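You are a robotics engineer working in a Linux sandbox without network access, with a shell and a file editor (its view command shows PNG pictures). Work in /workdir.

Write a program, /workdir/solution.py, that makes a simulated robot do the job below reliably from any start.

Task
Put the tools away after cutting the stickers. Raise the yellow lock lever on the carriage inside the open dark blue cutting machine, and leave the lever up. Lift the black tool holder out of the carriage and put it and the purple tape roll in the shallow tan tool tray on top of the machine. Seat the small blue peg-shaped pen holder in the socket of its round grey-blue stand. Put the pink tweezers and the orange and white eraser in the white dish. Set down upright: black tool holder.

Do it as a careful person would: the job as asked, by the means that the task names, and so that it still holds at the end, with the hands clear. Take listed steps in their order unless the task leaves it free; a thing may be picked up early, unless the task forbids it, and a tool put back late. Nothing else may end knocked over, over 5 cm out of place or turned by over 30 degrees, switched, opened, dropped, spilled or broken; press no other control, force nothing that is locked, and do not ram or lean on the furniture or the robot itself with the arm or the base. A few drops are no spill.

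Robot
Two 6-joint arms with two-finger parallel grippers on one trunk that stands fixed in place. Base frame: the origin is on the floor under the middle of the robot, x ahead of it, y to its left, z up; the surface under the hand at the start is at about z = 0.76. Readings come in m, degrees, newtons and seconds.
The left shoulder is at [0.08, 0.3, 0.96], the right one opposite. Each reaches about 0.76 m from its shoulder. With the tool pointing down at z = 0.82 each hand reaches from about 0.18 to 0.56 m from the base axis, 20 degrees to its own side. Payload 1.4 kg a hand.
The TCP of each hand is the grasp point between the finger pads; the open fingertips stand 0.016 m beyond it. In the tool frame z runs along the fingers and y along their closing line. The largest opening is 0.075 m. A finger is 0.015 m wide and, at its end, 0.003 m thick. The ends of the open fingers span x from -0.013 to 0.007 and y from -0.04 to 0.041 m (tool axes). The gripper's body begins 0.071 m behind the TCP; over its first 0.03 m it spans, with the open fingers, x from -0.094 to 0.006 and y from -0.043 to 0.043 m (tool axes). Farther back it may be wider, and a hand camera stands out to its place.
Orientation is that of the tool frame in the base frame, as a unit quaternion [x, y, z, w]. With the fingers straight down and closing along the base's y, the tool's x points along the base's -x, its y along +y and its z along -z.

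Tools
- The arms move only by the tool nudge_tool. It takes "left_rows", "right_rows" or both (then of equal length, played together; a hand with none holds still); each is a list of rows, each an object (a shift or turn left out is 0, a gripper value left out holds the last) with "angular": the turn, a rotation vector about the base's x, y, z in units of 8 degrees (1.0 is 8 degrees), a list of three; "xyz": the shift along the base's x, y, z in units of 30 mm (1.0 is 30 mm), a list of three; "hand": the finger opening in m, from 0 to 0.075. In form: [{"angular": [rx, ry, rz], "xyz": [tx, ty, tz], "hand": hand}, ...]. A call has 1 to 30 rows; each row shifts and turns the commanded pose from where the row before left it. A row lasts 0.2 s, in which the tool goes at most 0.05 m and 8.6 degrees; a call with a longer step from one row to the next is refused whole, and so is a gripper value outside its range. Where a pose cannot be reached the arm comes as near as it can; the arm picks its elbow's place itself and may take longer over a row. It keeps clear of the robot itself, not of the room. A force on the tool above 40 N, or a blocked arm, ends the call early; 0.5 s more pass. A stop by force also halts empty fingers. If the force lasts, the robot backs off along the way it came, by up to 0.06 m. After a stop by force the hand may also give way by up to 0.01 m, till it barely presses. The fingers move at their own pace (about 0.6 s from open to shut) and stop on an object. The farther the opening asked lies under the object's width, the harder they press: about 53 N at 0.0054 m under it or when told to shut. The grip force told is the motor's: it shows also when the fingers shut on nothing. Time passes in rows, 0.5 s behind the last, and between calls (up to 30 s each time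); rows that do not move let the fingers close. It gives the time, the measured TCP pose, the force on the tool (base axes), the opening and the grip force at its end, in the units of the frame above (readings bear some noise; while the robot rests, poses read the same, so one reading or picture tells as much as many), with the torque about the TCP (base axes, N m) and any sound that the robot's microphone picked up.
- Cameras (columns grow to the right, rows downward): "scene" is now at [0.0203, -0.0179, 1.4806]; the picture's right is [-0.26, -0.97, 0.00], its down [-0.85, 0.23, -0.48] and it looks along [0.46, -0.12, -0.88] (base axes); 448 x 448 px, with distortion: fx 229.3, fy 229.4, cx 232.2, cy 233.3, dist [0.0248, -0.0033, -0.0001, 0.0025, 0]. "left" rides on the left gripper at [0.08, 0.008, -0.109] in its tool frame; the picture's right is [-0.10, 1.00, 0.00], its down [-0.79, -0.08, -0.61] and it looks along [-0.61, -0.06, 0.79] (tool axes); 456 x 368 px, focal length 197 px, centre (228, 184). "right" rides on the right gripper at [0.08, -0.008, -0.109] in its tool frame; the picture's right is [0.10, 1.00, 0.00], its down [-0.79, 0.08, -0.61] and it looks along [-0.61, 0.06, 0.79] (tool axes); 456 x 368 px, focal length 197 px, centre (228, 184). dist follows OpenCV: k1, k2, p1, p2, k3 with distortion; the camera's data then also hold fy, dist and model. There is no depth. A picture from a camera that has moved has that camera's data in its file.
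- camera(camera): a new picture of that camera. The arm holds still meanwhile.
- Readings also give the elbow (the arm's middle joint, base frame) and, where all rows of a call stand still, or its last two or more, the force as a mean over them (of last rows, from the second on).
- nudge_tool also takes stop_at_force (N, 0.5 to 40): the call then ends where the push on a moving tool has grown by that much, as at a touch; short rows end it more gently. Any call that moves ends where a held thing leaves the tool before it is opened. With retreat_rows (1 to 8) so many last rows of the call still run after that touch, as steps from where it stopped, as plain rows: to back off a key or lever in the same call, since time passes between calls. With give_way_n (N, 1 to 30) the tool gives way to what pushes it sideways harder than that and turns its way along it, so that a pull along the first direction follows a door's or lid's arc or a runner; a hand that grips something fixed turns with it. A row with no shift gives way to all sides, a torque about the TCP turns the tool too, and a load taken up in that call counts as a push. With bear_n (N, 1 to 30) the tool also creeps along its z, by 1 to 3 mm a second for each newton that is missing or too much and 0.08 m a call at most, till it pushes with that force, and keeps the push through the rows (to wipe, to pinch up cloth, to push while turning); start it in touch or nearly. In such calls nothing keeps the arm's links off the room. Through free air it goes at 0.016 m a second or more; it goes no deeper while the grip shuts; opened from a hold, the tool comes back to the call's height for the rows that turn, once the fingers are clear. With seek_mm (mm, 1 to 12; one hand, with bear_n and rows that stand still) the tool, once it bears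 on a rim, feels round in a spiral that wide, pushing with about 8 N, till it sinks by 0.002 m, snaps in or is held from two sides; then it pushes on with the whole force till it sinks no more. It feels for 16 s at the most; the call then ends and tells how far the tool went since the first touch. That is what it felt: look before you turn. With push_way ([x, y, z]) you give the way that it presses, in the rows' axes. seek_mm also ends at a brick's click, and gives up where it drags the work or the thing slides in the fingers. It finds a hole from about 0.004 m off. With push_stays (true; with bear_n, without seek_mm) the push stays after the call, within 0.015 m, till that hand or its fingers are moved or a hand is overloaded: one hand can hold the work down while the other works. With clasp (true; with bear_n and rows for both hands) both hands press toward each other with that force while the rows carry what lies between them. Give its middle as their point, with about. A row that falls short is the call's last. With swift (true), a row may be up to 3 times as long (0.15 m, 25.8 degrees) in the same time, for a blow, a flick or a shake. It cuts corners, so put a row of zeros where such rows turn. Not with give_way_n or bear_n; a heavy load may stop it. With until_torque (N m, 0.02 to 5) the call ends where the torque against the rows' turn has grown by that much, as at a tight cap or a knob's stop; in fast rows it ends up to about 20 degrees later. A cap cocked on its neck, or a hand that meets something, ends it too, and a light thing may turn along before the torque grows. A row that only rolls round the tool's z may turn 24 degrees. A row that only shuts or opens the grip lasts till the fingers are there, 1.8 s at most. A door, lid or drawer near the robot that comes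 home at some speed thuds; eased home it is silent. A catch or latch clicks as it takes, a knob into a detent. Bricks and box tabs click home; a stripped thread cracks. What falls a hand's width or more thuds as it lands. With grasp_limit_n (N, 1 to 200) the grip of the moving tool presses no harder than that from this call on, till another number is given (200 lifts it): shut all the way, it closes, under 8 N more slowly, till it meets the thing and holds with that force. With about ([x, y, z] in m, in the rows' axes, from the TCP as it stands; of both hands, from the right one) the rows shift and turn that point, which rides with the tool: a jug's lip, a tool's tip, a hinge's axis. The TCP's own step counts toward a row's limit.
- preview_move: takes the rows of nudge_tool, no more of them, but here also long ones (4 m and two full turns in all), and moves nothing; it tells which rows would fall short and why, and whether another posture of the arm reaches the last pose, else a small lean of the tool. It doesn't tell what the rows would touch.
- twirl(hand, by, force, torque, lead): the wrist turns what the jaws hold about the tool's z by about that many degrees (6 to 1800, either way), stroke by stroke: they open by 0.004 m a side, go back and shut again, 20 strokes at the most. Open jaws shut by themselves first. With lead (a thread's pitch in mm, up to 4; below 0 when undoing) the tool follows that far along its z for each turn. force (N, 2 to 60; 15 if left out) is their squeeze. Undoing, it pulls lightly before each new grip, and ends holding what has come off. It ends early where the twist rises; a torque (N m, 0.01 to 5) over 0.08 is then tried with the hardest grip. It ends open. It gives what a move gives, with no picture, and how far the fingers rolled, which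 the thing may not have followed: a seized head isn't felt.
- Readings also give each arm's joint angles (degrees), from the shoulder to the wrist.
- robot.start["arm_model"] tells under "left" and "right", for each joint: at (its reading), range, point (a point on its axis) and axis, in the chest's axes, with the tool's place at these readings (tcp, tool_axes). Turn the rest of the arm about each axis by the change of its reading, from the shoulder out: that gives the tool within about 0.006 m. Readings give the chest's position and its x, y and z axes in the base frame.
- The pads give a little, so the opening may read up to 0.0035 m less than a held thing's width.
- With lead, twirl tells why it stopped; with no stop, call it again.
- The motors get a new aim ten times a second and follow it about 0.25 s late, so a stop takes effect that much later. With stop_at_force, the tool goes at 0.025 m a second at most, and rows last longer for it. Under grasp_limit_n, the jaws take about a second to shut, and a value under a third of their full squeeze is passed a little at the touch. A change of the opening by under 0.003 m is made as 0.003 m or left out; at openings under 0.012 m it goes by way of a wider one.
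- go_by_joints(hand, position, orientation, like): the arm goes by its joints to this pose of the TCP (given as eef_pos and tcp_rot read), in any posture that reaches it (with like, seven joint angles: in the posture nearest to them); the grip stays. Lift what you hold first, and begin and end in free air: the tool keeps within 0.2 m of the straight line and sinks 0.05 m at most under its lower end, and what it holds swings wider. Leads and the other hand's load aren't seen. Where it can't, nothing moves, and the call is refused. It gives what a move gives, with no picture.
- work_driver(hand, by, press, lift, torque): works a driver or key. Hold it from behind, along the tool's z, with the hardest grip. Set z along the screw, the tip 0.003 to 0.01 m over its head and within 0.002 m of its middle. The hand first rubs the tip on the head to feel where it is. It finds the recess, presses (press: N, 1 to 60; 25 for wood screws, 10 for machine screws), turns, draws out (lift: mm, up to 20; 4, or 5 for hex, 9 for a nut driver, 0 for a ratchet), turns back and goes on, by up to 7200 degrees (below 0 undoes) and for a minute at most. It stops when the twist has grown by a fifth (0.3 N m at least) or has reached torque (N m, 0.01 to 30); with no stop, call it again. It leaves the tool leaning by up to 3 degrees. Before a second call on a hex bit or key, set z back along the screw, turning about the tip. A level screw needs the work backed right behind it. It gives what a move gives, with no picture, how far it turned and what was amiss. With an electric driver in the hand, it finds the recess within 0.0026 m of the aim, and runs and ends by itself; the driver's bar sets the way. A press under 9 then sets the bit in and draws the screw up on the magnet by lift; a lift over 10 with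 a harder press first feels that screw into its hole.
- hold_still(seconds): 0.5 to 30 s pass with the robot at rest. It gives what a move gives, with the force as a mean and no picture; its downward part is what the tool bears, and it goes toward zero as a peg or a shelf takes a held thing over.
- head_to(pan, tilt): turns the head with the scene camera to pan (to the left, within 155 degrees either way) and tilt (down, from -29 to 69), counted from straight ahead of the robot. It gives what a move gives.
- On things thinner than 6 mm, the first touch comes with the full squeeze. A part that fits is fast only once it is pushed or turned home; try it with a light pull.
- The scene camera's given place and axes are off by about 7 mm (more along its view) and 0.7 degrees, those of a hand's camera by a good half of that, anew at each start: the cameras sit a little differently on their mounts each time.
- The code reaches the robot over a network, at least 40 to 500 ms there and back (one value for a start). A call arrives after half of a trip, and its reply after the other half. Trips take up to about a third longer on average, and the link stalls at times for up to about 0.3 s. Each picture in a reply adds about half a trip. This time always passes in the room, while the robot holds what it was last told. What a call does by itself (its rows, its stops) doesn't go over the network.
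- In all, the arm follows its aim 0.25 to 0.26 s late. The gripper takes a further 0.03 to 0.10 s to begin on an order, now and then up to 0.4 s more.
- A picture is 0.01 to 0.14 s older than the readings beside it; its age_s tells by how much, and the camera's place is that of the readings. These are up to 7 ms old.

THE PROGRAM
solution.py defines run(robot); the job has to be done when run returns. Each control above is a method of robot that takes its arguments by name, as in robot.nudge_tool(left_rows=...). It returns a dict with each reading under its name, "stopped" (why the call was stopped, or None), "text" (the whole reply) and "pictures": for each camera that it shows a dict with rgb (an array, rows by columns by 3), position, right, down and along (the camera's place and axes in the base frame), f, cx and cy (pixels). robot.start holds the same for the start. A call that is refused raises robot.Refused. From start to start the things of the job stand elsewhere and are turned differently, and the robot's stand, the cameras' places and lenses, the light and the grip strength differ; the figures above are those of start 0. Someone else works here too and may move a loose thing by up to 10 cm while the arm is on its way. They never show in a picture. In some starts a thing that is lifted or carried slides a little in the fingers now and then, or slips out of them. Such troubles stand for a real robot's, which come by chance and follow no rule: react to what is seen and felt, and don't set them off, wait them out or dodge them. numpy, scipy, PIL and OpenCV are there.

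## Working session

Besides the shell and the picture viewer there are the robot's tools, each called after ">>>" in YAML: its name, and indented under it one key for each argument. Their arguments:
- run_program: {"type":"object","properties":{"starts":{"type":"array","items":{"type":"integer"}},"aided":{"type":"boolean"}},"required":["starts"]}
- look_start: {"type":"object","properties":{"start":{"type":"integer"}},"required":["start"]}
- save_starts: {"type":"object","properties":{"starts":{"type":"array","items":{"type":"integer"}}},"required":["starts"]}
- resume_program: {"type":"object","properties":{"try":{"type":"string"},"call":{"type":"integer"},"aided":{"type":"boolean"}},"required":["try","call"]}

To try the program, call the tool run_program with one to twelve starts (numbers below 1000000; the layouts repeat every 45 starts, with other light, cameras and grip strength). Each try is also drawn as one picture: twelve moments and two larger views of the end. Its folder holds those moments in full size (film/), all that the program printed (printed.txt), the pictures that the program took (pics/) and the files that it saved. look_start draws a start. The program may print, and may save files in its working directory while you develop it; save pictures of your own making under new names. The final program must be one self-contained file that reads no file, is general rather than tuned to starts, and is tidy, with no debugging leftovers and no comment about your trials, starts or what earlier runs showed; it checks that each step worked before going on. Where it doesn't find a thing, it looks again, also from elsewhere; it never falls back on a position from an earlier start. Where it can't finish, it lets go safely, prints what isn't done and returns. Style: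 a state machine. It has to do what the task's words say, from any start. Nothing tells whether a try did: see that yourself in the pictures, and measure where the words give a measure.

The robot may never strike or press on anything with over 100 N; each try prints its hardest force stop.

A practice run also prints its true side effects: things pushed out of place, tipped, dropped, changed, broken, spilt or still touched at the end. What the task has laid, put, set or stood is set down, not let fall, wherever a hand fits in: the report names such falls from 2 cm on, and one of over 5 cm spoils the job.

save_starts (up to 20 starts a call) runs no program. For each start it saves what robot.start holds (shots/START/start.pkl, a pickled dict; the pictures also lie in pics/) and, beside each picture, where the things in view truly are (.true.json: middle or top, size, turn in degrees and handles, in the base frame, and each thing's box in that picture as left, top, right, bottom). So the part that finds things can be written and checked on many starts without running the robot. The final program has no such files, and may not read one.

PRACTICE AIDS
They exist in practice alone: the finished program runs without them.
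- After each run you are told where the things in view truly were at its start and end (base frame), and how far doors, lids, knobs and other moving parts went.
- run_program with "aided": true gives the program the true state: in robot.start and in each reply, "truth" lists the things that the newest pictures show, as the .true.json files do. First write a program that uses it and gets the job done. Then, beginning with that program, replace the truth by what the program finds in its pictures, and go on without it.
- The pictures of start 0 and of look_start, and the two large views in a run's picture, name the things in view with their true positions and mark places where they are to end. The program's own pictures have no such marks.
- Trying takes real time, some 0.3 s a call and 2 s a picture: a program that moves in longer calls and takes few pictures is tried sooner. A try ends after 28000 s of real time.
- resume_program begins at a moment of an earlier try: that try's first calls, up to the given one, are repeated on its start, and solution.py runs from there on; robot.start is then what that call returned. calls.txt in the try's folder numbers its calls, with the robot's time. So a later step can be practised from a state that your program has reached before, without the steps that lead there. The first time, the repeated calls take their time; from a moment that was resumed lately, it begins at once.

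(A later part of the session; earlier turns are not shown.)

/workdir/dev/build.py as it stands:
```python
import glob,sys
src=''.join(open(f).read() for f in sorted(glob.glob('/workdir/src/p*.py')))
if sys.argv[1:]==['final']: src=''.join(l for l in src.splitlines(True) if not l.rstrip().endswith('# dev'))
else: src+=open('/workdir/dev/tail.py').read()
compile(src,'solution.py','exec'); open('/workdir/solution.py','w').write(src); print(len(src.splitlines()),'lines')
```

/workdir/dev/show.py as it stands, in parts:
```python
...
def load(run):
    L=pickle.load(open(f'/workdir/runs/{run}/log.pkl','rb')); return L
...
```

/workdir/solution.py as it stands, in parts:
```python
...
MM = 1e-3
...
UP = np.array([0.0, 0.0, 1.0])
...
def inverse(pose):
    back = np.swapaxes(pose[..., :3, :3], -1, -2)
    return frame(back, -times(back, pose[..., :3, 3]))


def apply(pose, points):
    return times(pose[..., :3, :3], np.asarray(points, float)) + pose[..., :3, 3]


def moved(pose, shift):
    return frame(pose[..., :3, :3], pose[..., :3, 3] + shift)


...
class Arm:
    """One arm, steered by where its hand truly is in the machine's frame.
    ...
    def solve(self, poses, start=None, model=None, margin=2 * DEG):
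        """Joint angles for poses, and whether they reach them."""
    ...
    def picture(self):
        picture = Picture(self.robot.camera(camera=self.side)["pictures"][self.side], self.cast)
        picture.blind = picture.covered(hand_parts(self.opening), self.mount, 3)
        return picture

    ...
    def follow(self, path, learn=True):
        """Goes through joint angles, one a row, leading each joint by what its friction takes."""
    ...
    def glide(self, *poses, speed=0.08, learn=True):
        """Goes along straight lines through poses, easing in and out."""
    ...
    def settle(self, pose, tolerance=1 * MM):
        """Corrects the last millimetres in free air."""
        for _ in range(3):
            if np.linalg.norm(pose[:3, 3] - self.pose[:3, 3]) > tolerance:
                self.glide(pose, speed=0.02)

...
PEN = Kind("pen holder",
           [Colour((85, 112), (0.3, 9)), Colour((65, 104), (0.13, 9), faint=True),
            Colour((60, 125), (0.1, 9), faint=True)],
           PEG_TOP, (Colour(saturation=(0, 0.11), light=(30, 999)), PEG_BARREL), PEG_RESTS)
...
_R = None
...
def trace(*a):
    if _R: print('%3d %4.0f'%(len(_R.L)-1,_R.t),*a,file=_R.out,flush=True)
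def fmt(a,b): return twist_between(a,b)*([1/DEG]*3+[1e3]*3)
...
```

```bash
cd /workdir; cat src/p7*.py; tail -50 solution.py
```

```text
# ---------------------------------------------------------------- the job

CHORES = {HOLDER: "the tray", TAPE: "the tray", PEN: "its stand", TWEEZERS: "the dish", ERASER: "the dish"}
CONTAINERS = {PEN: STAND, TWEEZERS: DISH, ERASER: DISH}
LEVER = "lever"
MOST_TRIES = 6

# The fingertip's way (mm) in behind the lever's tab, and round the pivot with it.
LEVER_APPROACH = np.array([(-40, 10, 855), (-20, 6, 845.5), (-10.5, 5, 845)]) * MM
LEVER_SWEEP = np.array([(-10, -4, 845), (-8.5, -11, 844.5), (-5.5, -17, 844), (-1, -22, 844), (5, -25, 844),
                        (10, -26, 844)]) * MM
# The holder's way (mm) out of the sleeve, clear of the housing's lip above it.
SLEEVE_EXIT = np.array([(0, 0, 21), (-3, 0, 30), (-7, 0, 37), (-35, 0, 48)]) * MM


def distance(one, other):
    return np.linalg.norm((one.middle - other.middle)[:2])


class Job:
    """The state machine: each state is a method that returns the next one."""

    def __init__(self, robot):
        self.robot = robot
        self.arms = [Arm(robot, "left"), Arm(robot, "right")]
        self.direction = robot.start["head pan, tilt"][0]
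        self.located = False
        self.carriage = 0.0
        self.things = {HOLDER: Sighting(HOLDER, frame(origin=SLEEVE), SLEEVE[2], 1)}
        self.done, self.tries = set(), Counter()
        self.chore = self.arm = self.plan = self.release = None

    def run(self):
        state = self.prepare
        while state:
            trace("==", state.__name__, getattr(self.chore, "name", self.chore))  # dev
            try:
                state = state()
            except (Setback, self.robot.Refused) as trouble:
                print("Setback:", trouble)
                trace("SETBACK", trouble)  # dev
                self.tries[self.chore] += 1
                state = self.recover if self.tries[self.chore] < 2 * MOST_TRIES else None
        self.report()

    def report(self):
        if LEVER not in self.done:
            print("Not done: the lock lever is not up.")
        for kind, place in CHORES.items():
            if kind not in self.done:
                print(f"Not done: the {kind.name} is not in {place}.")

    # states

    def prepare(self):
        for arm in self.arms:
            arm.glide(moved(arm.pose, 0.1 * UP), speed=0.15)
            for heading, lean in ((0, 60), (30 * arm.sign, 70), (-20 * arm.sign, 75)):
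                arm.swing(arm.solve(frame(aim(heading, lean), [0.45, 0.33 * arm.sign, 1.1]))[0])
                if arm.calibrate_camera():
                    break
            self.park(arm)
        return self.survey

    def survey(self):
        """Looks over the table with the head, with both arms out of the way."""
        for arm in self.arms:
            self.park(arm)
        for pan, tilt in ((0, 54), (-20, 48), (20, 60), (-45, 50), (45, 50)):
            self.robot.head_to(pan=self.direction + pan, tilt=tilt)
            shot = self.robot.camera(camera="scene")["pictures"]["scene"]
            picture = Picture(shot, colour_cast(shot["rgb"]))
            if self.place_head_camera(picture):
                for kind in (DISH, STAND, TAPE, ERASER, TWEEZERS, PEN):
                    if kind not in self.done and not (kind is STAND and PEN in self.done):
                        self.notice(kind, picture, 0.5)
                if len(self.things) == 7:
                    break
        return self.choose if self.located else None

    def choose(self):
        """Takes up the first step that is still open."""
        for self.chore in (LEVER, *CHORES):
            locked = self.chore is HOLDER and LEVER not in self.done
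            if self.chore not in self.done and self.tries[self.chore] < MOST_TRIES and not locked:
                return self.unlock if self.chore is LEVER else self.approach
        return None

    def unlock(self):
        """Swings the lock lever open with the tips of the shut fingers."""
        rotations = aim(*np.array(list(product(range(-45, -14, 5), range(49, 62, 3)))).T)
        poses = frame(rotations, LEVER_APPROACH[1] - rotations @ [0, 0, 0.016])
        costs = [rate(arm, poses, 0, self.obstacles()) + abs(twist_between(poses, frame(aim(-20, 55)))[:, :3]).sum(1) * 6
                 for arm in self.arms]
        side, number = np.unravel_index(np.argmin(costs), np.shape(costs))
        arm, rotation = self.arms[side], rotations[number]
        self.arm = arm

        def tip_at(points):
            return frame(rotation, points + [0, self.carriage, 0] - rotation @ [0, 0, 0.016])

        self.view(SLEEVE)
        self.travel(tip_at(LEVER_APPROACH[0] + [-0.03, 0, 0.04]))
        arm.look()
        arm.fingers(0, 20)
        arm.glide(tip_at(LEVER_APPROACH[0]))
        for _ in range(3):
            angle = lever_angle(self.find_carriage(), self.carriage)
            trace("lever angle", angle)  # dev
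            if angle is None:
                raise Setback("the lock lever can't be seen")
            if angle >= LEVER_OPEN - 10:
                self.done.add(LEVER)
                return self.choose
            for point in LEVER_APPROACH[1:]:
                arm.glide(tip_at(point), speed=0.025)
                self.find_carriage()
                arm.settle(tip_at(point))
            arm.glide(*tip_at(LEVER_SWEEP), speed=0.015, learn=False)
            arm.glide(*tip_at(np.array([(-0.02, -0.02, 0.848), LEVER_APPROACH[0]])), speed=0.04)
        raise Setback("the lock lever did not open")

    def approach(self):
        """Brings the open hand over the thing, following it if it has been moved."""
        kind = self.chore
        for needed in (kind, CONTAINERS.get(kind, kind)):
            if needed not in self.things:
                self.hunt(needed)
        self.make_plan(self.arms)
        if self.arm is not self.plan.arm and self.arm:
            self.park(self.arm)
        self.arm = arm = self.plan.arm
        if self.things[kind].in_sleeve:
            if not arm.oriented:
                self.view(SLEEVE)
            return self.extract
        planned = self.things[kind]
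        self.find(kind, self.view(planned.middle))
        for _ in range(4):
            if self.has_moved(planned, 0.015):
                planned = self.things[kind]
                self.make_plan([arm])
            self.travel(raised(arm, self.grasp_pose(), 0.06))
            arm.fingers(self.plan.load.grip.opening)
            self.find(kind, arm.look())
            if not self.has_moved(planned, 0.015):
                return self.grasp
        raise Setback(f"the {kind.name} does not keep still")

    def extract(self):
        """Takes the holder by its head and draws it out of the sleeve."""
        arm = self.arm
        self.travel(moved(self.grasp_pose(), [-0.045, 0, 0.02]))
        arm.fingers(self.plan.load.grip.opening)
        self.find_carriage()
        arm.glide(moved(self.grasp_pose(), [-0.02, 0, 0.006]), speed=0.03)
        self.find_carriage()
        arm.settle(moved(self.grasp_pose(), [-0.02, 0, 0.006]))
        arm.glide(moved(self.grasp_pose(), 2 * MM * UP), speed=0.02)
        arm.look()
        arm.settle(self.grasp_pose(), 0.8 * MM)
        self.close_on_thing()
        start = arm.pose
        arm.glide(moved(start, SLEEVE_EXIT[0]), speed=0.015, learn=False)
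        trace("  lifted", fmt(start, arm.pose))  # dev
        if arm.pose[2, 3] - start[2, 3] < 0.008:
            arm.glide(start, speed=0.02, learn=False)
            self.let_go()
            self.done.discard(LEVER)
            raise Setback("the holder does not come out")
        arm.glide(*moved(start, SLEEVE_EXIT[1:]), speed=0.02, learn=False)
        return self.carry

    def grasp(self):
        arm, kind, planned = self.arm, self.chore, self.things[self.chore]
        arm.glide(raised(arm, self.grasp_pose(), 0.022), speed=0.05)
        self.find(kind, arm.look())
        if self.has_moved(planned, 0.008):
            return self.approach
        arm.settle(raised(arm, self.grasp_pose(), 0.022), 1.5 * MM)
        if kind in (HOLDER, PEN):
            arm.glide(self.grasp_pose(), speed=0.025)
            arm.settle(self.grasp_pose())
        else:
            arm.glide(moved(self.grasp_pose(), 6 * MM * UP), speed=0.025)
            arm.settle(moved(self.grasp_pose(), 6 * MM * UP), 1.5 * MM)
            arm.touch_down(self.grasp_pose(), 0.011)
        self.close_on_thing()
        arm.glide(raised(arm, arm.pose, 0.045), speed=0.04, learn=False)
        return self.carry

    def carry(self):
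        """Brings the thing over its place, following the stand or the dish if that has been moved."""
        arm, container = self.arm, CONTAINERS.get(self.chore)
        for _ in range(4):
            self.check_grip()
            planned = self.things.get(container)
            self.release = plan_release(arm, arm.load, goals(self.chore, self.things), self.obstacles(True))[1]
            if self.release is None:
                raise Setback(f"the {self.chore.name} can't be set down from this grip")
            self.travel(raised(arm, self.release, 0.05 if container else 0.035))
            self.check_grip()
            picture = arm.look()
            if not container:
                return self.set_down
            self.find(container, picture)
            if not self.has_moved(planned, 0.015):
                self.release = moved(self.release, self.things[container].middle - planned.middle)
                return self.set_down
        raise Setback(f"the {container.name} does not keep still")

    def set_down(self):
        arm, kind = self.arm, self.chore
        height = 0.031 if kind is PEN else 0.008
        arm.glide(moved(self.release, height * UP), speed=0.04)
        if kind in (HOLDER, PEN):
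            picture = arm.look()
            if kind is PEN:
                planned = self.things[STAND]
                self.find(STAND, picture)
                if self.has_moved(planned, 0.008):
                    return self.carry
                self.release = moved(self.release, self.things[STAND].middle - planned.middle)
        arm.settle(moved(self.release, height * UP), 1.2 * MM)
        self.check_grip()
        arm.touch_down(self.release, 0.008)
        self.things[kind] = Sighting(kind, arm.pose @ arm.load.pose, self.release[2, 3], 1)
        self.let_go()
        return self.check

    def check(self):
        """Looks whether the thing is where it belongs, and whether its neighbour still is."""
        kind = self.chore
        picture = self.view(self.things[kind].middle)
        for other in CHORES:
            if other is kind or (other in self.done and CHORES[other] == CHORES[kind]):
                placed = self.is_placed(other, picture)
                trace("placed", other.name, placed)  # dev
                self.done.add(other)
        return self.survey

    def recover(self):
        """Gets the hand back into free air, and goes on with what it holds or looks anew."""
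        return None

    # seeing

    def place_head_camera(self, picture):
        """Gives the head camera's picture its pose in the machine's frame; tells if that worked."""
        if not self.located:
            base = find_machine(picture)
            if base is None:
                return False
            for arm in self.arms:
                arm.base = base
            x, y, _ = apply(inverse(base), [-0.15, 0, 0])
            self.direction, self.located = np.arctan2(y, x) / DEG, True
        match = search(MACHINE, picture, self.arms[0].base @ picture.pose, doubt_of(0.7, 8), SLEEVE)
        picture.pose = match.camera
        return match.score > 0.5

    def notice(self, kind, picture, least):
        """Takes the likeliest sighting of the thing in the picture as its place; tells if there is one."""
        known = self.things.get(kind)

        def merit(sighting):
            if any(distance(sighting, other) < 0.02 and other.score > sighting.score
                   for other in self.things.values() if other.kind is not kind):
                return 0
            if known:
                return sighting.score - 3 * max(distance(sighting, known) - 0.12, 0)
            return sighting.score - 0.3 * (sighting.middle[0] > -0.03 or sighting.floor != TABLE)

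        best = max(sightings(kind, picture), key=merit, default=None)
        if best is None or merit(best) < least:
            trace("  not seen", kind.name, best and (best.score, best.middle))  # dev
            return False
        if known and kind in (TWEEZERS, ERASER) and best.pose[:3, 0] @ known.pose[:3, 0] < -0.9 \
                and best.score < known.score:
            best = Sighting(kind, best.pose @ frame(yawed(180)), best.floor, known.score)
        self.things[kind] = best
        trace_thing(self, best)  # dev
        return True

    def find(self, kind, picture):
        if not self.notice(kind, picture, 0.55):
            raise Setback(f"the {kind.name} is not where it was")

    def hunt(self, kind):
        raise Setback(f"the {kind.name} can't be found")

    def has_moved(self, earlier, tolerance):
        now = self.things[earlier.kind]
        return distance(now, earlier) > tolerance or np.linalg.norm(twist_between(earlier.pose, now.pose)[:3]) > 0.2

    def find_carriage(self):
        """A close picture of the carriage, from which its place along the rail is measured."""
        picture = self.arm.look()
        match = search(CARRIAGE, picture, moved(picture.pose, [0, -self.carriage, 0]), doubt_of(0, (0, 4, 0)), SLEEVE)
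        trace("  carriage %.2f" % match.score, match.count, match.twist[4] * 1e3)  # dev
        return picture

    def is_placed(self, kind, picture):
        released = self.things[kind]
        if kind is HOLDER:
            pose = frame(origin=[*released.pose[:2, 3], TRAY_FLOOR])
            match = peg_match(kind, picture, inverse(pose) @ picture.pose, doubt_of(0, (5, 5, 1)))
            trace("  holder match %.2f" % match.score, match.count, match.twist[3:] * 1e3)  # dev
            return match.score > 0.6
        if kind is TAPE:
            return any((abs(seen.middle[:2] - [0.074, 0.1]) < [0.02, 0.09]).all() and seen.score > 0.5
                       for seen in sightings(kind, picture, level(TRAY_FLOOR)))
        if kind is PEN:
            return any(distance(seen, self.things[STAND]) < 0.006 and seen.upright
                       for seen in sightings(kind, picture, level(TABLE + 4 * MM)))
        return seen_in_dish(kind, picture, self.things[DISH])

    # planning

    def obstacles(self, at_goal=False):
        """All that the hand must keep clear of, apart from the thing that it is to handle."""
        apart = [self.chore] + [TWEEZERS] * (at_goal and self.chore is ERASER and TWEEZERS in self.done)
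        return (FURNITURE + [block(*extent, self.arms[0].base) for extent in ROBOT_STAND]
                + [row for kind, thing in self.things.items() if kind not in apart for row in prisms(thing)])

    def make_plan(self, arms):
        self.plan = plan_grasp(arms, self.things[self.chore], goals(self.chore, self.things),
                               self.obstacles(), self.obstacles(True))
        if self.plan is None:
            raise Setback(f"there is no way to take the {self.chore.name}")
        trace("plan", self.plan.arm.side, describe(self.grasp_pose()))  # dev

    def grasp_pose(self):
        return self.things[self.chore].pose @ self.plan.tool

    # moving

    def travel(self, pose):
        arm = self.arm
        angles, reached = arm.solve(pose, arm.facing(pose))
        if not reached:
            raise Setback(f"the {arm.side} arm can't reach there")
        self.go(arm, angles)
        trace("  travelled", describe(pose), pose[:3, 3] * 1e3, fmt(pose, arm.pose))  # dev

    def go(self, arm, angles):
        spheres, obstacles = hand_spheres(arm, arm.opening), self.obstacles()
        if arm.load:
            spheres = np.r_[spheres, arm.load.spheres()]
        elif self.chore in self.things:
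            obstacles += prisms(self.things[self.chore])
        arm.swing(*plan_route(arm, angles, spheres, obstacles))

    def park(self, arm):
        """Takes the arm aside, out of the head camera's view of the work."""
        heading = arm.sign * (65 + max(0, arm.sign * self.direction))
        pose = frame(aim(heading, 10), apply(arm.chest, arm.hubs[0]) * [1, 1, 0] + yawed(heading) @ [0.29, 0, 1.0])
        angles = arm.solve(pose, arm.facing(arm.base @ pose), arm.as_read)[0]
        if abs(angles - arm.angles).max() > 15 * DEG:
            self.go(arm, angles) if self.located else arm.swing(angles)

    def view(self, point):
        """A picture of the point and of the machine, from well above."""
        arm = self.arm
        heading, lean, back = np.array(list(product(range(0, 360, 15), (10, 22, 34, 46), (0.06, 0.12, 0.18)))).T
        height = max(point[2] + 0.12, 0.93 if arm.oriented else 1.0)
        poses = frame(aim(heading, lean), point * [1, 1, 0] + height * UP - yawed(heading)[:, :, 0] * back[:, None])
        seen = unit(apply(inverse(poses @ arm.mount), point))
        costs = rate(arm, poses, 0.075, self.obstacles()) + back * 10 + (np.maximum(seen[:, 1] - 0.1, -0.1) / 0.4) ** 2
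        costs += 10 * (seen[:, 1] < -0.55) + 20 * np.maximum(0.03 - gaps(poses, hand_spheres(arm, 0.075), self.obstacles()).min(1), 0) / 0.03
        for _ in range(3):
            best = poses[costs.argmin()]
            self.travel(best)
            if arm.opening < 0.04:
                arm.fingers(0.075)
            picture = arm.look()
            if arm.oriented:
                return picture
            costs += 5 * (np.linalg.norm(twist_between(poses, best)[:, :3], axis=1) < 0.4)
        raise Setback(f"the {arm.side} hand's camera doesn't find the machine")

    def close_on_thing(self):
        arm = self.arm
        trace("  closing", fmt(self.grasp_pose(), arm.pose))  # dev
        arm.fingers(0, self.plan.load.grip.force)
        arm.load = self.plan.load
        trace("  closed %.1f" % (arm.opening * 1e3), fmt(self.grasp_pose(), arm.pose))  # dev
        self.check_grip()

    def check_grip(self):
        if not self.arm.holds():
            raise Setback(f"the {self.chore.name} is not in the fingers")

    def let_go(self):
        """Opens the fingers without a jerk and draws them away."""
        arm, grip = self.arm, self.arm.load.grip
        arm.relax()
        arm.load = None
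        arm.fingers(min(grip.width + (0.022 if self.chore in (HOLDER, PEN) else 0.008), 0.075))
        back = unit(UP - arm.pose[:3, 2])
        arm.glide(moved(arm.pose, 0.02 * back), speed=0.03, learn=False)
        arm.glide(moved(arm.pose, 0.03 * back), speed=0.06)


def run(robot):
    Job(robot).run()
            if len(s.L)<len(s.old):
                assert s.old[len(s.L)][0]==n,(len(s.L),n,s.old[len(s.L)][0]); o=s.old[len(s.L)][2]
                if isinstance(o,str): s.L.append((n,kw,o)); raise s.Refused(o)
            else:
                try: o=getattr(s._r,n)(**kw)
                except s.Refused as e: s.L.append((n,kw,str(e))); raise
            s.L.append((n,kw,o)); s.note(o); s.t=o.get('t',s.t)
            if 'heard' in o.get('text',''): trace('  heard',o['text'].split('heard')[1][:60].strip())
            if n=='camera' and s.job and s.job.arm and s.job.arm.side==kw['camera']:
                a=s.job.arm; o['est']=dict(mount=a.mount,load=a.load and (a.load.kind.name,a.load.pose),cast=a.cast,pose=a.pose,opening=a.opening)
                if a.load and NAMES[a.load.kind] in s.fresh and s.M is not None:
                    t=s.truth[NAMES[a.load.kind]]; P=a.pose@a.load.pose; e=Sighting(a.load.kind,P,0,0).middle-apply(inverse(s.M),t['centre'])
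                    trace('  load err',e*1e3,'tilt est %.1f true'%np.degrees(np.arccos(min(1,P[2,2]))),t['tilt'],'w %.1f'%(a.opening*1e3))
            return o
        return f
def trace(*a):
    if _R: print('%3d %4.0f'%(len(_R.L)-1,_R.t),*a,file=_R.out,flush=True)
def fmt(a,b): return twist_between(a,b)*([1/DEG]*3+[1e3]*3)
def describe(P):
    z=P[:3,2]; h=np.degrees(np.arctan2(-P[0,1],P[1,1])); l=np.degrees(np.arctan2(z[:2]@[np.cos(h*DEG),np.sin(h*DEG)],-z[2])); return '%.0f/%.0f'%(h,l)+('/r%.0f'%np.degrees(np.arcsin(P[2,1])) if abs(P[2,1])>.05 else '')
def trace_thing(job,s):
    t=_R.truth.get(NAMES[s.kind]) if _R else None; e=''
    if t and _R.M is not None and ('centre' in t or 'top' in t): e='err %s'%((s.middle-apply(inverse(_R.M),t.get('centre',t.get('top'))))[:2]*1e3)
    trace('  saw',s.kind.name,'%.2f'%s.score,np.round(s.middle*1e3).astype(int),'hd %.0f'%heading_of(s.pose),'' if s.upright else 'LYING',e)
def run(robot):
    global _R
    _R=_Rec(robot); t0=_time.process_time()
    try:
        _R.job=Job(_R); _R.job.run()
    except Exception:
        import traceback; trace(traceback.format_exc()); raise
    finally:
        trace('cpu %.0f'%(_time.process_time()-t0))
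        if _R.M is not None:
            for k,n in NAMES.items():
                t=_R.truth.get(n,{})
                if 'centre' in t: trace('last',n,np.round(apply(inverse(_R.M),t['centre'])*1e3),t.get('tilt'))
        _pickle.dump(_R.L,open('log.pkl','wb'))
_td=Arm.touch_down
def _exp(self,pose,beyond):
    if self.load is None or self.load.kind is not PEN: return _td(self,pose,beyond)
    for h in (26,22,19,16,13,10,7,3,-1,-4):
        T=moved(pose,h*MM*UP); self.glide(T,speed=.015,learn=False); self.picture(); t=_R.truth
        trace('H',h,fmt(pose,self.pose),'pen',apply(inverse(_R.M),t['pen holder']['centre'])*1e3,t['pen holder']['tilt'],'stand',apply(inverse(_R.M),t['holder stand']['centre'])*1e3,_R.L[-2][2]['left_ft_force'])
    raise SystemExit
Arm.touch_down=_exp
_run=run
def run(robot):
    try: _run(robot)
    except SystemExit: pass
```

>>> resume_program:
  try: "runs/010_start7"
  call: 113
  aided: true

```text
start 7: the program ran to its end; ended at 260 s after 20 calls; force stops 0; side effects: pen holder is still touched; picture: runs/011_start7/film.png
truly, at the start (base frame, m): washi tape middle [0.464, 0.474, 0.767], turned 81.0 degrees; plotter tool tray top [0.753, 0.15, 0.886], turned -90.0 degrees; holder lock lever middle [0.678, 0.046, 0.84], turned to 0.0 degrees (shut 0.0, open 75.0); contour holder middle [0.679, 0.06, 0.829], turned -90.0 degrees; pen holder middle [0.438, 0.232, 0.785], turned 30.0 degrees; holder stand top [0.44, 0.15, 0.764], turned -90.0 degrees; craft tweezers middle [0.441, -0.046, 0.761], turned -93.0 degrees; sorting dish middle [0.495, -0.294, 0.781], turned 115.0 degrees; eraser middle [0.359, -0.19, 0.766], turned -161.0 degrees; holder stand middle [0.44, 0.15, 0.775], turned -90.0 degrees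; tweezer leg middle [0.441, -0.039, 0.765], turned to -0.0 degrees (shut 0.0, open 3.0); plotter front cover middle [0.546, 0.05, 0.783], turned to 119.6 degrees (shut 0.0, open 120.0); notebook cover middle [0.712, -0.408, 0.772], turned to -0.0 degrees (shut 0.0, open 180.0); flowered notebook middle [0.712, -0.408, 0.765], turned -104.0 degrees; start key middle [0.721, -0.09, 0.91], slid to -0.0 (shut 0.0, open 0.002); plotter carriage middle [0.701, 0.059, 0.837], slid to 0.09 (shut -0.052, open 0.252)
truly, at the end (base frame, m): washi tape middle [0.752, 0.119, 0.893], turned 82.0 degrees; plotter tool tray top [0.753, 0.15, 0.886], turned -90.0 degrees; holder lock lever middle [0.688, 0.032, 0.84], turned to 75.0 degrees (shut 0.0, open 75.0); contour holder middle [0.751, 0.209, 0.911], turned -82.0 degrees; pen holder middle [0.457, 0.144, 0.806], turned 39.0 degrees; holder stand top [0.454, 0.145, 0.764], turned -90.0 degrees; craft tweezers middle [0.441, -0.046, 0.761], turned -93.0 degrees; sorting dish middle [0.495, -0.294, 0.781], turned 115.0 degrees; eraser middle [0.359, -0.19, 0.766], turned -161.0 degrees; holder stand middle [0.454, 0.145, 0.775], turned -90.0 degrees; plotter front cover middle [0.546, 0.05, 0.783], turned to 119.6 degrees (shut 0.0, open 120.0); tweezer leg middle [0.441, -0.039, 0.765], turned to -0.0 degrees (shut 0.0, open 3.0); plotter carriage middle [0.701, 0.058, 0.837], slid to 0.0907 (shut -0.052, open 0.252); craft plotter middle [0.711, 0.05, 0.829], turned -90.0 degrees; plotter control panel middle [0.753, -0.076, 0.911], turned to 12.0 degrees (shut 12.0, open 62.0)
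truly, parts that move: holder lock lever turns from 0 (shut) to 75 (open) degrees: 0 at the start, 0 to 75 on the way, 75 at the end; tweezer leg turns from 0 (shut) to 3 (open) degrees: -0 at the start, -0 to -0 on the way, -0 at the end; plotter front cover turns from 0 (shut) to 120 (open) degrees: 119.6 at the start, 119.6 to 119.6 on the way, 119.6 at the end; notebook cover turns from 0 (shut) to 180 (open) degrees: -0 at the start, -0 to -0 on the way, -0 at the end; start key slides from 0 (shut) to 2 (open) mm: -0 at the start, -0 to -0 on the way, -0 at the end; plotter carriage slides from -52 (shut) to 252 (open) mm: 90 at the start, 90 to 92.5 on the way, 90.7 at the end; feed key slides from 0 (shut) to 2 (open) mm: -0 at the start, -0 to -0 on the way, -0 at the end; plotter control panel turns from 12 (shut) to 62 (open) degrees: 12 at the start, 12 to 12 on the way, 12 at the end
```

```bash
cd /workdir; tail -32 runs/011_start7/out.txt | cut -c1-220; ls runs/011_start7/pics | tail -12
```

```text
110  223   load err [-1.1  0.8  0.1] tilt est 0.3 true 1 w 16.6
110  223   in hand 0.64 16 [ 0.5  3.4  0.  -0.1  0.4  0.8]
110  223   look left True 0.97 139 [ 0.   0.1  0.1 -0.2  0.1 -0.3]
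110  223   saw stand 0.90 [-238  100  775] hd 0  err [0.6 0. ]
115  238   load err [-1.2  0.1 -0.7] tilt est 0.3 true 1 w 16.6
115  238 H 26 [-0.1 -0.3 -0.1  1.  -0.8 27.2] pen [-236.   99.  817.] 1 stand [-239.  100.  775.] [0.4, -0.1, 1.6]
117  240   load err [-1.5  0.5 -0.3] tilt est 0.1 true 1 w 16.6
117  240 H 22 [-0.1 -0.  -0.2  0.8 -0.5 22.7] pen [-236.   99.  812.] 1 stand [-239.  100.  775.] [0.8, 0.0, 2.0]
119  242   load err [-1.6  1.1  0.4] tilt est 0.1 true 1 w 16.6
119  242 H 19 [ 0.1  0.1 -0.1  0.8 -0.  19.4] pen [-236.   99.  808.] 1 stand [-239.  100.  775.] [1.3, -0.6, 1.3]
121  243   load err [-1.1  1.  -0.3] tilt est 0.2 true 1 w 16.6
121  243 H 16 [ 0.1 -0.2 -0.1  0.2 -0.1 16.7] pen [-237.   99.  806.] 1 stand [-239.  100.  775.] [-1.6, 0.8, 2.4]
123  245   load err [-1.6  0.  -0.4] tilt est 0.5 true 1 w 16.6
123  245 H 13 [-0.1 -0.5 -0.1  1.5 -0.9 16.6] pen [-235.   99.  806.] 1 stand [-238.   99.  775.] [0.5, 0.7, 2.8]
125  247   load err [-0.5  2.2 -0.6] tilt est 0.9 true 1 w 16.6
125  247 H 10 [-0.2 -0.8  0.1  3.5  0.2 16.3] pen [-234.   98.  806.] 1 stand [-237.   99.  775.] [-1.7, 0.8, 4.1]
127  250   load err [-1.4  0.9 -0.8] tilt est 1.3 true 2 w 16.6
127  250 H 7 [-0.6 -1.1 -0.1  4.4 -1.9 16.1] pen [-232.   97.  806.] 2 stand [-235.   99.  775.] [-1.3, 0.9, 5.2]
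129  252   load err [-2.2  0.3 -1.2] tilt est 2.5 true 3 w 16.6
129  252 H 3 [-0.9 -2.3 -0.1  8.1 -3.4 15.5] pen [-227.   96.  806.] 3 stand [-230.   97.  775.] [-4.5, 2.7, 6.8]
131  256   load err [-1.6  0.2 -1.3] tilt est 3.0 true 3 w 16.6
131  256 H -1 [-1.  -2.9 -0.1 10.5 -4.4 15.4] pen [-225.   95.  806.] 3 stand [-228.   96.  775.] [-3.6, 1.8, 7.4]
133  259   load err [-1.6  2.  -1.7] tilt est 3.5 true 4 w 16.6
133  259 H -4 [-1.3 -3.3  0.1 13.3 -3.5 14.9] pen [-222.   94.  806.] 4 stand [-225.   95.  775.] [-3.5, 1.9, 7.5]
133  259 cpu 10
133  259 last contour holder [ 72. 159. 911.] 0
133  259 last washi tape [ 73.  69. 893.] 0
133  259 last pen holder [-222.   94.  806.] 4
133  259 last craft tweezers [-238.  -96.  761.] 0
133  259 last eraser [-320. -240.  766.] 0
133  259 last holder stand [-225.   95.  775.] 0
133  259 last sorting dish [-184. -344.  781.] 0
153_left.json
153_left.png
155_left.json
155_left.png
157_left.json
157_left.png
160_left.json
160_left.png
162_left.json
162_left.png
164_left.json
164_left.png
```

```bash
cd /workdir; cat dev/show.py; python dev/show.py 011_start7 60 110 115 119 123 133
```

```text
from core import *
def load(run):
    L=pickle.load(open(f'/workdir/runs/{run}/log.pkl','rb')); return L
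def pic_of(L,i):
    n,kw,o=L[i]; raw=o['pictures'][kw['camera']]; e=o.get('est'); p=Picture(raw,e['cast'] if e else colour_cast(raw['rgb']))
    if e: p.blind=p.covered(hand_parts(e['opening']),e['mount'],3); p.pose=e['pose']@e['mount']
    return p,e
def crop(p,c,r,size=330,pts=None,flip=True):
    k=2*r/size; a=cv2.warpAffine((255*(rgb_of(p)/255)**.6).astype('uint8'),np.array([[k,0,c[0]-r],[0,k,c[1]-r]]),(size,size),flags=cv2.INTER_CUBIC|cv2.WARP_INVERSE_MAP)
    for u in pts if pts is not None else []: cv2.circle(a,tuple(np.round((u-c+r)/k).astype(int)),1,(0,255,0),-1)
    return a[::-1,::-1].copy() if flip else a
if __name__=='__main__':
    L=load(sys.argv[1]); I=[]; lab=[]
    for a in sys.argv[3:]:
        i=int(a); p,e=pic_of(L,i); r=float(sys.argv[2]); lab.append(a)
        if r==0 or e is None: x=(255*(rgb_of(p)/255)**.6).astype('uint8'); I.append(x[::-1,::-1].copy() if e else x); continue
        pts=None; c=p.pixels(np.array([0,0,.025]),e['mount'])
        if e['load']:
            k=[k for k in NAMES if k.name==e['load'][0]][0]; cam=inverse(e['load'][1])@e['mount']; pts=p.pixels(Outline(k.all_parts,(1,0,0)).samples(p,cam,5)[1],cam); c=p.pixels(k.points.mean(0)*.6,cam)
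        I.append(crop(p,c,r,pts=pts))
    import os; os.system('rm -f /workdir/view/a.png'); mont(I,'/workdir/view/a.png',4 if float(sys.argv[2]) else 3,1,g=1,flip=False,labels=lab)
```

View /workdir/view/a.png

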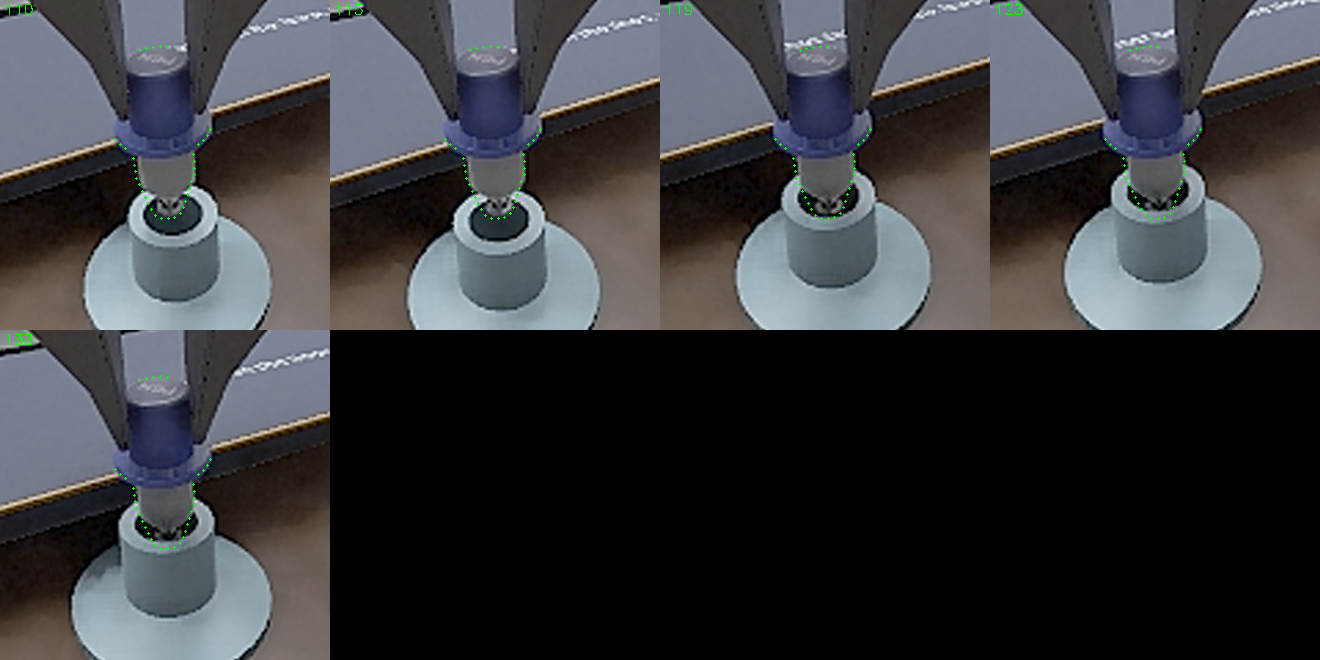

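```bash
cd /workdir; python dev/build.py; cat >> solution.py <<'EOF'
_td=Arm.touch_down
def _state(self,pose,tag):
    self.picture(); t=_R.truth; p=apply(inverse(_R.M),t['pen holder']['centre']); s=apply(inverse(_R.M),t['holder stand']['centre'])
    trace('H',tag,fmt(pose,self.pose),'pen-stand',(p-s)*1e3,t['pen holder']['tilt'],'stand',s*1e3)
    return p,s
def _exp(self,pose,beyond):
    if self.load is None or self.load.kind is not PEN: return _td(self,pose,beyond)
    for k,(dx,dy) in enumerate([(3,0),(-3,0),(0,3),(0,-3),(2.5,2.5),(-2.5,2.5),(3.5,-1),(0,0)]):
        self.settle(moved(pose,30*MM*UP))
        p,s=_state(self,pose,'above')
        pose=moved(pose,((self.pose[:3,3]-pose[:3,3])+(s-p)+np.array([dx,dy,0])*MM)*[1,1,0])
        self.glide(moved(pose,20*MM*UP),speed=.02); self.settle(moved(pose,20*MM*UP),.7*MM)
        _state(self,pose,'nib %s %s'%(dx,dy))
        a=np.arange(1,25)*np.pi/4; r=np.interp(np.arange(24),[0,3,20,23],[1,2,3.5,1]); h=np.interp(np.arange(24),[0,4,23],[18,14,12])
        path,ok=self.solve(moved(pose,np.c_[r*np.cos(a),r*np.sin(a),h]*MM)); self.follow(path,False)
        _state(self,pose,'  helix')
        self.glide(moved(pose,7*MM*UP),speed=.015,learn=False)
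        _state(self,pose,'  down')
        self.glide(moved(pose,30*MM*UP),speed=.02,learn=False)
    raise SystemExit
Arm.touch_down=_exp
_run=run
def run(robot):
    try: _run(robot)
    except SystemExit: pass
EOF
```

```text
1592 lines
```

>>> resume_program:
  try: "runs/010_start7"
  call: 113
  aided: true

```text
start 7: the program ran to its end; ended at 379 s after 95 calls; force stops 0; side effects: pen holder is still touched; picture: runs/012_start7/film.png
truly, at the start (base frame, m): washi tape middle [0.464, 0.474, 0.767], turned 81.0 degrees; plotter tool tray top [0.753, 0.15, 0.886], turned -90.0 degrees; holder lock lever middle [0.678, 0.046, 0.84], turned to 0.0 degrees (shut 0.0, open 75.0); contour holder middle [0.679, 0.06, 0.829], turned -90.0 degrees; pen holder middle [0.438, 0.232, 0.785], turned 30.0 degrees; holder stand top [0.44, 0.15, 0.764], turned -90.0 degrees; craft tweezers middle [0.441, -0.046, 0.761], turned -93.0 degrees; sorting dish middle [0.495, -0.294, 0.781], turned 115.0 degrees; eraser middle [0.359, -0.19, 0.766], turned -161.0 degrees; holder stand middle [0.44, 0.15, 0.775], turned -90.0 degrees; tweezer leg middle [0.441, -0.039, 0.765], turned to -0.0 degrees (shut 0.0, open 3.0); plotter front cover middle [0.546, 0.05, 0.783], turned to 119.6 degrees (shut 0.0, open 120.0); notebook cover middle [0.712, -0.408, 0.772], turned to -0.0 degrees (shut 0.0, open 180.0); flowered notebook middle [0.712, -0.408, 0.765], turned -104.0 degrees; start key middle [0.721, -0.09, 0.91], slid to -0.0 (shut 0.0, open 0.002); plotter carriage middle [0.701, 0.059, 0.837], slid to 0.09 (shut -0.052, open 0.252)
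truly, at the end (base frame, m): washi tape middle [0.752, 0.119, 0.893], turned 82.0 degrees; plotter tool tray top [0.753, 0.15, 0.886], turned -90.0 degrees; holder lock lever middle [0.688, 0.032, 0.84], turned to 75.0 degrees (shut 0.0, open 75.0); contour holder middle [0.751, 0.209, 0.911], turned -82.0 degrees; pen holder middle [0.452, 0.152, 0.82], turned 40.0 degrees; holder stand top [0.45, 0.152, 0.764], turned -81.0 degrees; craft tweezers middle [0.441, -0.046, 0.761], turned -93.0 degrees; sorting dish middle [0.495, -0.294, 0.781], turned 115.0 degrees; eraser middle [0.359, -0.19, 0.766], turned -161.0 degrees; holder stand middle [0.45, 0.152, 0.775], turned -81.0 degrees; plotter front cover middle [0.546, 0.05, 0.783], turned to 119.6 degrees (shut 0.0, open 120.0); tweezer leg middle [0.441, -0.039, 0.765], turned to -0.0 degrees (shut 0.0, open 3.0); plotter carriage middle [0.701, 0.058, 0.837], slid to 0.0907 (shut -0.052, open 0.252); craft plotter middle [0.711, 0.05, 0.829], turned -90.0 degrees; plotter control panel middle [0.753, -0.076, 0.911], turned to 12.0 degrees (shut 12.0, open 62.0)
truly, parts that move: holder lock lever turns from 0 (shut) to 75 (open) degrees: 0 at the start, 0 to 75 on the way, 75 at the end; tweezer leg turns from 0 (shut) to 3 (open) degrees: -0 at the start, -0 to -0 on the way, -0 at the end; plotter front cover turns from 0 (shut) to 120 (open) degrees: 119.6 at the start, 119.6 to 119.6 on the way, 119.6 at the end; notebook cover turns from 0 (shut) to 180 (open) degrees: -0 at the start, -0 to -0 on the way, -0 at the end; start key slides from 0 (shut) to 2 (open) mm: -0 at the start, -0 to -0 on the way, -0 at the end; plotter carriage slides from -52 (shut) to 252 (open) mm: 90 at the start, 90 to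 90.7 on the way, 90.7 at the end; plotter control panel turns from 12 (shut) to 62 (open) degrees: 12 at the start, 12 to 12 on the way, 12 at the end
```

```bash
cd /workdir; grep " H " runs/012_start7/out.txt | cut -c1-220
```

```text
115  238 H above [-0.2  0.1 -0.1 -0.5  0.1 29.5] pen-stand [ 1. -1. 43.] 1 stand [-239.  100.  775.]
120  243 H nib 3 0 [ 0.2  0.3 -0.2 -1.3  0.1 19.9] pen-stand [ 2.  0. 33.] 1 stand [-239.  100.  775.]
122  249 H   helix [ 0.1 -0.7  0.   3.9  1.4 16.9] pen-stand [ 4.  0. 31.] 1 stand [-236.  100.  775.]
124  252 H   down [-0.2 -1.5 -0.2  6.1 -1.1 16.1] pen-stand [ 4.  0. 31.] 2 stand [-233.   99.  775.]
128  257 H above [ 0.2  0.   0.1 -0.   0.4 30.2] pen-stand [-3.  2. 44.] 0 stand [-233.   99.  775.]
133  262 H nib -3 0 [-0.  -0.  -0.   0.   0.6 19.9] pen-stand [-3.  0. 33.] 0 stand [-233.   99.  775.]
135  268 H   helix [ 0.1  0.2 -0.1  0.8  2.2 13.6] pen-stand [ 0.  1. 26.] 0 stand [-236.   99.  775.]
137  271 H   down [ 0.1 -0.2 -0.1  0.5  0.   8.4] pen-stand [ 0.  1. 22.] 0 stand [-235.   99.  775.]
139  274 H above [ 0.2  0.3 -0.2  0.   0.8 30.1] pen-stand [ 0.  0. 43.] 0 stand [-236.  100.  775.]
144  280 H nib 0 3 [ 0.2  0.3 -0.1 -1.   0.4 20.4] pen-stand [-1.  3. 34.] 0 stand [-236.  100.  775.]
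146  286 H   helix [-0.2 -0.6  0.2  3.9  0.5 17.1] pen-stand [ 2.  2. 31.] 1 stand [-234.  100.  775.]
148  288 H   down [-0.6 -1.4 -0.2  6.1 -2.1 16.3] pen-stand [ 3.  1. 31.] 2 stand [-231.   99.  775.]
152  293 H above [-0.  -0.1 -0.1  0.5  0.2 30. ] pen-stand [-4.  3. 44.] 0 stand [-231.  100.  775.]
157  298 H nib 0 -3 [ 0.1  0.2 -0.2 -0.8  0.2 19.8] pen-stand [-1. -3. 34.] 0 stand [-231.  100.  775.]
159  304 H   helix [ 0.3  0.1  0.1  0.9  1.3 12.9] pen-stand [ 1.  0. 26.] 0 stand [-232.   96.  775.]
161  306 H   down [ 0.1  0.2 -0.1 -0.7  0.   7.5] pen-stand [ 0.  1. 22.] 0 stand [-232.   97.  775.]
163  310 H above [-0.  -0.2 -0.1  0.1  0.5 30.3] pen-stand [ 2. -1. 44.] 0 stand [-233.   98.  775.]
168  315 H nib 2.5 2.5 [ 0.  -0.2  0.1 -0.   0.3 19.9] pen-stand [ 3.  3. 34.] 0 stand [-233.   98.  775.]
170  321 H   helix [ 0.1 -0.7  0.   4.4  0.9 17.1] pen-stand [ 4.  1. 31.] 1 stand [-230.   99.  775.]
172  324 H   down [-0.3 -1.3 -0.   5.7 -2.1 16.2] pen-stand [ 4.  1. 31.] 1 stand [-228.   98.  775.]
177  330 H above [ 0.  -0.3  0.   0.8  0.1 31.6] pen-stand [-2.  3. 46.] 0 stand [-228.   98.  775.]
179  332 H nib -2.5 2.5 [ 0.1 -0.1  0.   0.3  0.4 20.1] pen-stand [-2.  3. 34.] 0 stand [-228.   98.  775.]
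181  338 H   helix [ 0.2  0.2  0.   0.6  3.  12.3] pen-stand [ 0.  1. 26.] 0 stand [-231.  101.  775.]
183  340 H   down [ 0.3  0.7 -0.2 -1.1  1.3  5.8] pen-stand [-1.  0. 20.] 1 stand [-231.  102.  775.]
186  344 H above [ 0.3  0.1 -0.2  0.3  0.4 30.2] pen-stand [ 2. -1. 44.] 0 stand [-232.  102.  775.]
189  348 H nib 3.5 -1 [-0.  -0.  -0.  -0.3 -0.2 20.2] pen-stand [ 3. -1. 34.] 0 stand [-232.  102.  775.]
191  354 H   helix [ 0.2  0.2  0.   1.   1.3 12.8] pen-stand [ 1.  1. 26.] 0 stand [-229.  100.  775.]
193  356 H   down [ 0.1  0.   0.  -0.  -1.   7.1] pen-stand [ 1.  0. 21.] 0 stand [-229.  100.  775.]
198  362 H above [ 0.  -0.   0.2  1.2  0.7 31.4] pen-stand [ 1. -1. 45.] 0 stand [-229.  101.  775.]
203  368 H nib 0 0 [-0.1  0.1  0.1 -0.5  1.3 19.3] pen-stand [ 0.  1. 33.] 0 stand [-229.  101.  775.]
205  374 H   helix [ 0.2  0.1 -0.1 -0.1  1.  11.8] pen-stand [ 0.  1. 25.] 0 stand [-229.  101.  775.]
207  376 H   down [ 0.2  0.3  0.1 -0.1  0.9  6.9] pen-stand [ 0.  0. 21.] 0 stand [-229.  102.  775.]
```

```bash
cd /workdir; python dev/build.py; cat >> solution.py <<'EOF'
_td=Arm.touch_down
def _state(self,pose,tag):
    self.picture(); t=_R.truth; p=apply(inverse(_R.M),t['pen holder']['centre']); s=apply(inverse(_R.M),t['holder stand']['centre'])
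    trace('H',tag,fmt(pose,self.pose),'pen-stand',(p-s)*1e3,t['pen holder']['tilt'],'stand',s*1e3)
    return p,s
def _exp(self,pose,beyond):
    if self.load is None or self.load.kind is not PEN: return _td(self,pose,beyond)
    for k,(dx,dy) in enumerate([(3,0),(-3,0),(0,3),(0,-3),(2.5,2.5),(-2.5,2.5),(3.5,-1),(0,0)]):
        self.settle(moved(pose,30*MM*UP))
        p,s=_state(self,pose,'above')
        pose=moved(pose,((self.pose[:3,3]-pose[:3,3])+(s-p)+np.array([dx,dy,0])*MM)*[1,1,0])
        self.glide(moved(pose,21*MM*UP),speed=.02)
        a=np.arange(1,31)*np.pi/6; r=np.interp(np.arange(30),[0,2,12,27,29],[2,5.5,4.8,4.3,0]); h=a*0+21
        path,ok=self.solve(moved(pose,np.c_[r*np.cos(a),r*np.sin(a),h]*MM)); self.follow(path,False)
        self.settle(moved(pose,20*MM*UP),.6*MM)
        _state(self,pose,'  stirred %s %s'%(dx,dy))
        self.glide(moved(pose,11*MM*UP),speed=.01,learn=False)
        _state(self,pose,'  down')
        self.glide(moved(pose,30*MM*UP),speed=.02,learn=False)
    raise SystemExit
Arm.touch_down=_exp
_run=run
def run(robot):
    try: _run(robot)
    except SystemExit: pass
EOF
```

```text
1592 lines
```

>>> resume_program:
  try: "runs/010_start7"
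  call: 113
  aided: true

```text
start 7: the program ran to its end; ended at 394 s after 92 calls; force stops 0; side effects: pen holder is still touched; picture: runs/013_start7/film.png
truly, at the start (base frame, m): washi tape middle [0.464, 0.474, 0.767], turned 81.0 degrees; plotter tool tray top [0.753, 0.15, 0.886], turned -90.0 degrees; holder lock lever middle [0.678, 0.046, 0.84], turned to 0.0 degrees (shut 0.0, open 75.0); contour holder middle [0.679, 0.06, 0.829], turned -90.0 degrees; pen holder middle [0.438, 0.232, 0.785], turned 30.0 degrees; holder stand top [0.44, 0.15, 0.764], turned -90.0 degrees; craft tweezers middle [0.441, -0.046, 0.761], turned -93.0 degrees; sorting dish middle [0.495, -0.294, 0.781], turned 115.0 degrees; eraser middle [0.359, -0.19, 0.766], turned -161.0 degrees; holder stand middle [0.44, 0.15, 0.775], turned -90.0 degrees; tweezer leg middle [0.441, -0.039, 0.765], turned to -0.0 degrees (shut 0.0, open 3.0); plotter front cover middle [0.546, 0.05, 0.783], turned to 119.6 degrees (shut 0.0, open 120.0); notebook cover middle [0.712, -0.408, 0.772], turned to -0.0 degrees (shut 0.0, open 180.0); flowered notebook middle [0.712, -0.408, 0.765], turned -104.0 degrees; start key middle [0.721, -0.09, 0.91], slid to -0.0 (shut 0.0, open 0.002); plotter carriage middle [0.701, 0.059, 0.837], slid to 0.09 (shut -0.052, open 0.252)
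truly, at the end (base frame, m): washi tape middle [0.752, 0.119, 0.893], turned 82.0 degrees; plotter tool tray top [0.753, 0.15, 0.886], turned -90.0 degrees; contour holder middle [0.751, 0.209, 0.911], turned -82.0 degrees; pen holder middle [0.44, 0.158, 0.819], turned 40.0 degrees; holder stand top [0.439, 0.158, 0.764], turned -88.0 degrees; craft tweezers middle [0.441, -0.046, 0.761], turned -93.0 degrees; sorting dish middle [0.495, -0.294, 0.781], turned 115.0 degrees; eraser middle [0.359, -0.19, 0.766], turned -161.0 degrees; holder stand middle [0.439, 0.157, 0.775], turned -88.0 degrees; plotter front cover middle [0.546, 0.05, 0.783], turned to 119.6 degrees (shut 0.0, open 120.0); tweezer leg middle [0.441, -0.039, 0.765], turned to -0.0 degrees (shut 0.0, open 3.0); plotter carriage middle [0.701, 0.058, 0.837], slid to 0.0907 (shut -0.052, open 0.252); craft plotter middle [0.711, 0.05, 0.829], turned -90.0 degrees; plotter control panel middle [0.753, -0.076, 0.911], turned to 12.0 degrees (shut 12.0, open 62.0)
truly, parts that move: holder lock lever turns from 0 (shut) to 75 (open) degrees: 0 at the start, 0 to 75 on the way, 75 at the end; tweezer leg turns from 0 (shut) to 3 (open) degrees: -0 at the start, -0 to -0 on the way, -0 at the end; plotter front cover turns from 0 (shut) to 120 (open) degrees: 119.6 at the start, 119.6 to 119.6 on the way, 119.6 at the end; notebook cover turns from 0 (shut) to 180 (open) degrees: -0 at the start, -0 to -0 on the way, -0 at the end; start key slides from 0 (shut) to 2 (open) mm: -0 at the start, -0 to -0 on the way, -0 at the end; plotter carriage slides from -52 (shut) to 252 (open) mm: 90 at the start, 90 to 90.7 on the way, 90.7 at the end; plotter control panel turns from 12 (shut) to 62 (open)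 degrees: 12 at the start, 12 to 12 on the way, 12 at the end
```

```bash
cd /workdir; grep " H " runs/013_start7/out.txt | grep -v above | cut -c1-220
```

```text
121  250 H   stirred 3 0 [ 0.1  0.1 -0.1 -0.8  0.9 20.1] pen-stand [ 0.  1. 34.] 1 stand [-237.  100.  775.]
123  252 H   down [-0.3 -0.7  0.1  2.2 -0.3 16.7] pen-stand [ 4. -1. 31.] 1 stand [-237.  100.  775.]
132  269 H   stirred -3 0 [-0.  -0.2 -0.1  0.1  1.2 21.3] pen-stand [ 0.  0. 35.] 0 stand [-239.  100.  775.]
134  272 H   down [-0.  -0.3 -0.1  0.   0.5 12.2] pen-stand [ 0.  0. 26.] 1 stand [-239.  100.  775.]
144  289 H   stirred 0 3 [ 0.2  0.   0.  -1.   0.6 19.7] pen-stand [-1.  2. 33.] 0 stand [-240.  103.  775.]
146  292 H   down [ 0.2 -0.2  0.   0.8 -0.2 13.9] pen-stand [ 1.  0. 28.] 0 stand [-240.  104.  775.]
154  307 H   stirred 0 -3 [ 0.1 -0.   0.1  0.3  1.5 20.4] pen-stand [ 1. -1. 34.] 0 stand [-241.  102.  775.]
156  310 H   down [ 0.1 -0.1  0.1 -0.4 -0.  12.8] pen-stand [ 0. -1. 27.] 0 stand [-240.  102.  775.]
165  326 H   stirred 2.5 2.5 [ 0.2  0.   0.  -0.   0.3 19.8] pen-stand [ 1.  1. 34.] 0 stand [-239.  104.  775.]
167  329 H   down [ 0.  -0.2  0.1 -0.1  0.2 11.7] pen-stand [ 0.  1. 26.] 0 stand [-238.  104.  775.]
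178  348 H   stirred -2.5 2.5 [-0.   0.1 -0.1 -2.   1.4 19.3] pen-stand [-2.  2. 33.] 0 stand [-241.  106.  775.]
180  351 H   down [ 0.  -0.2 -0.  -0.6  0.4 11.5] pen-stand [-1.  1. 26.] 0 stand [-240.  106.  775.]
189  367 H   stirred 3.5 -1 [ 0.1 -0.2 -0.1 -0.4  0.1 20.2] pen-stand [ 0.  0. 34.] 0 stand [-238.  106.  775.]
191  370 H   down [ 0.1 -0.2 -0.1 -0.3 -0.6 12.2] pen-stand [ 0. -1. 26.] 0 stand [-238.  106.  775.]
202  388 H   stirred 0 0 [ 0.2  0.2  0.  -1.7  0.8 18.9] pen-stand [ 0.  1. 33.] 0 stand [-240.  107.  775.]
204  391 H   down [ 0.1 -0.1  0.  -0.2  0.3 11.6] pen-stand [ 0.  0. 26.] 0 stand [-239.  107.  775.]
```

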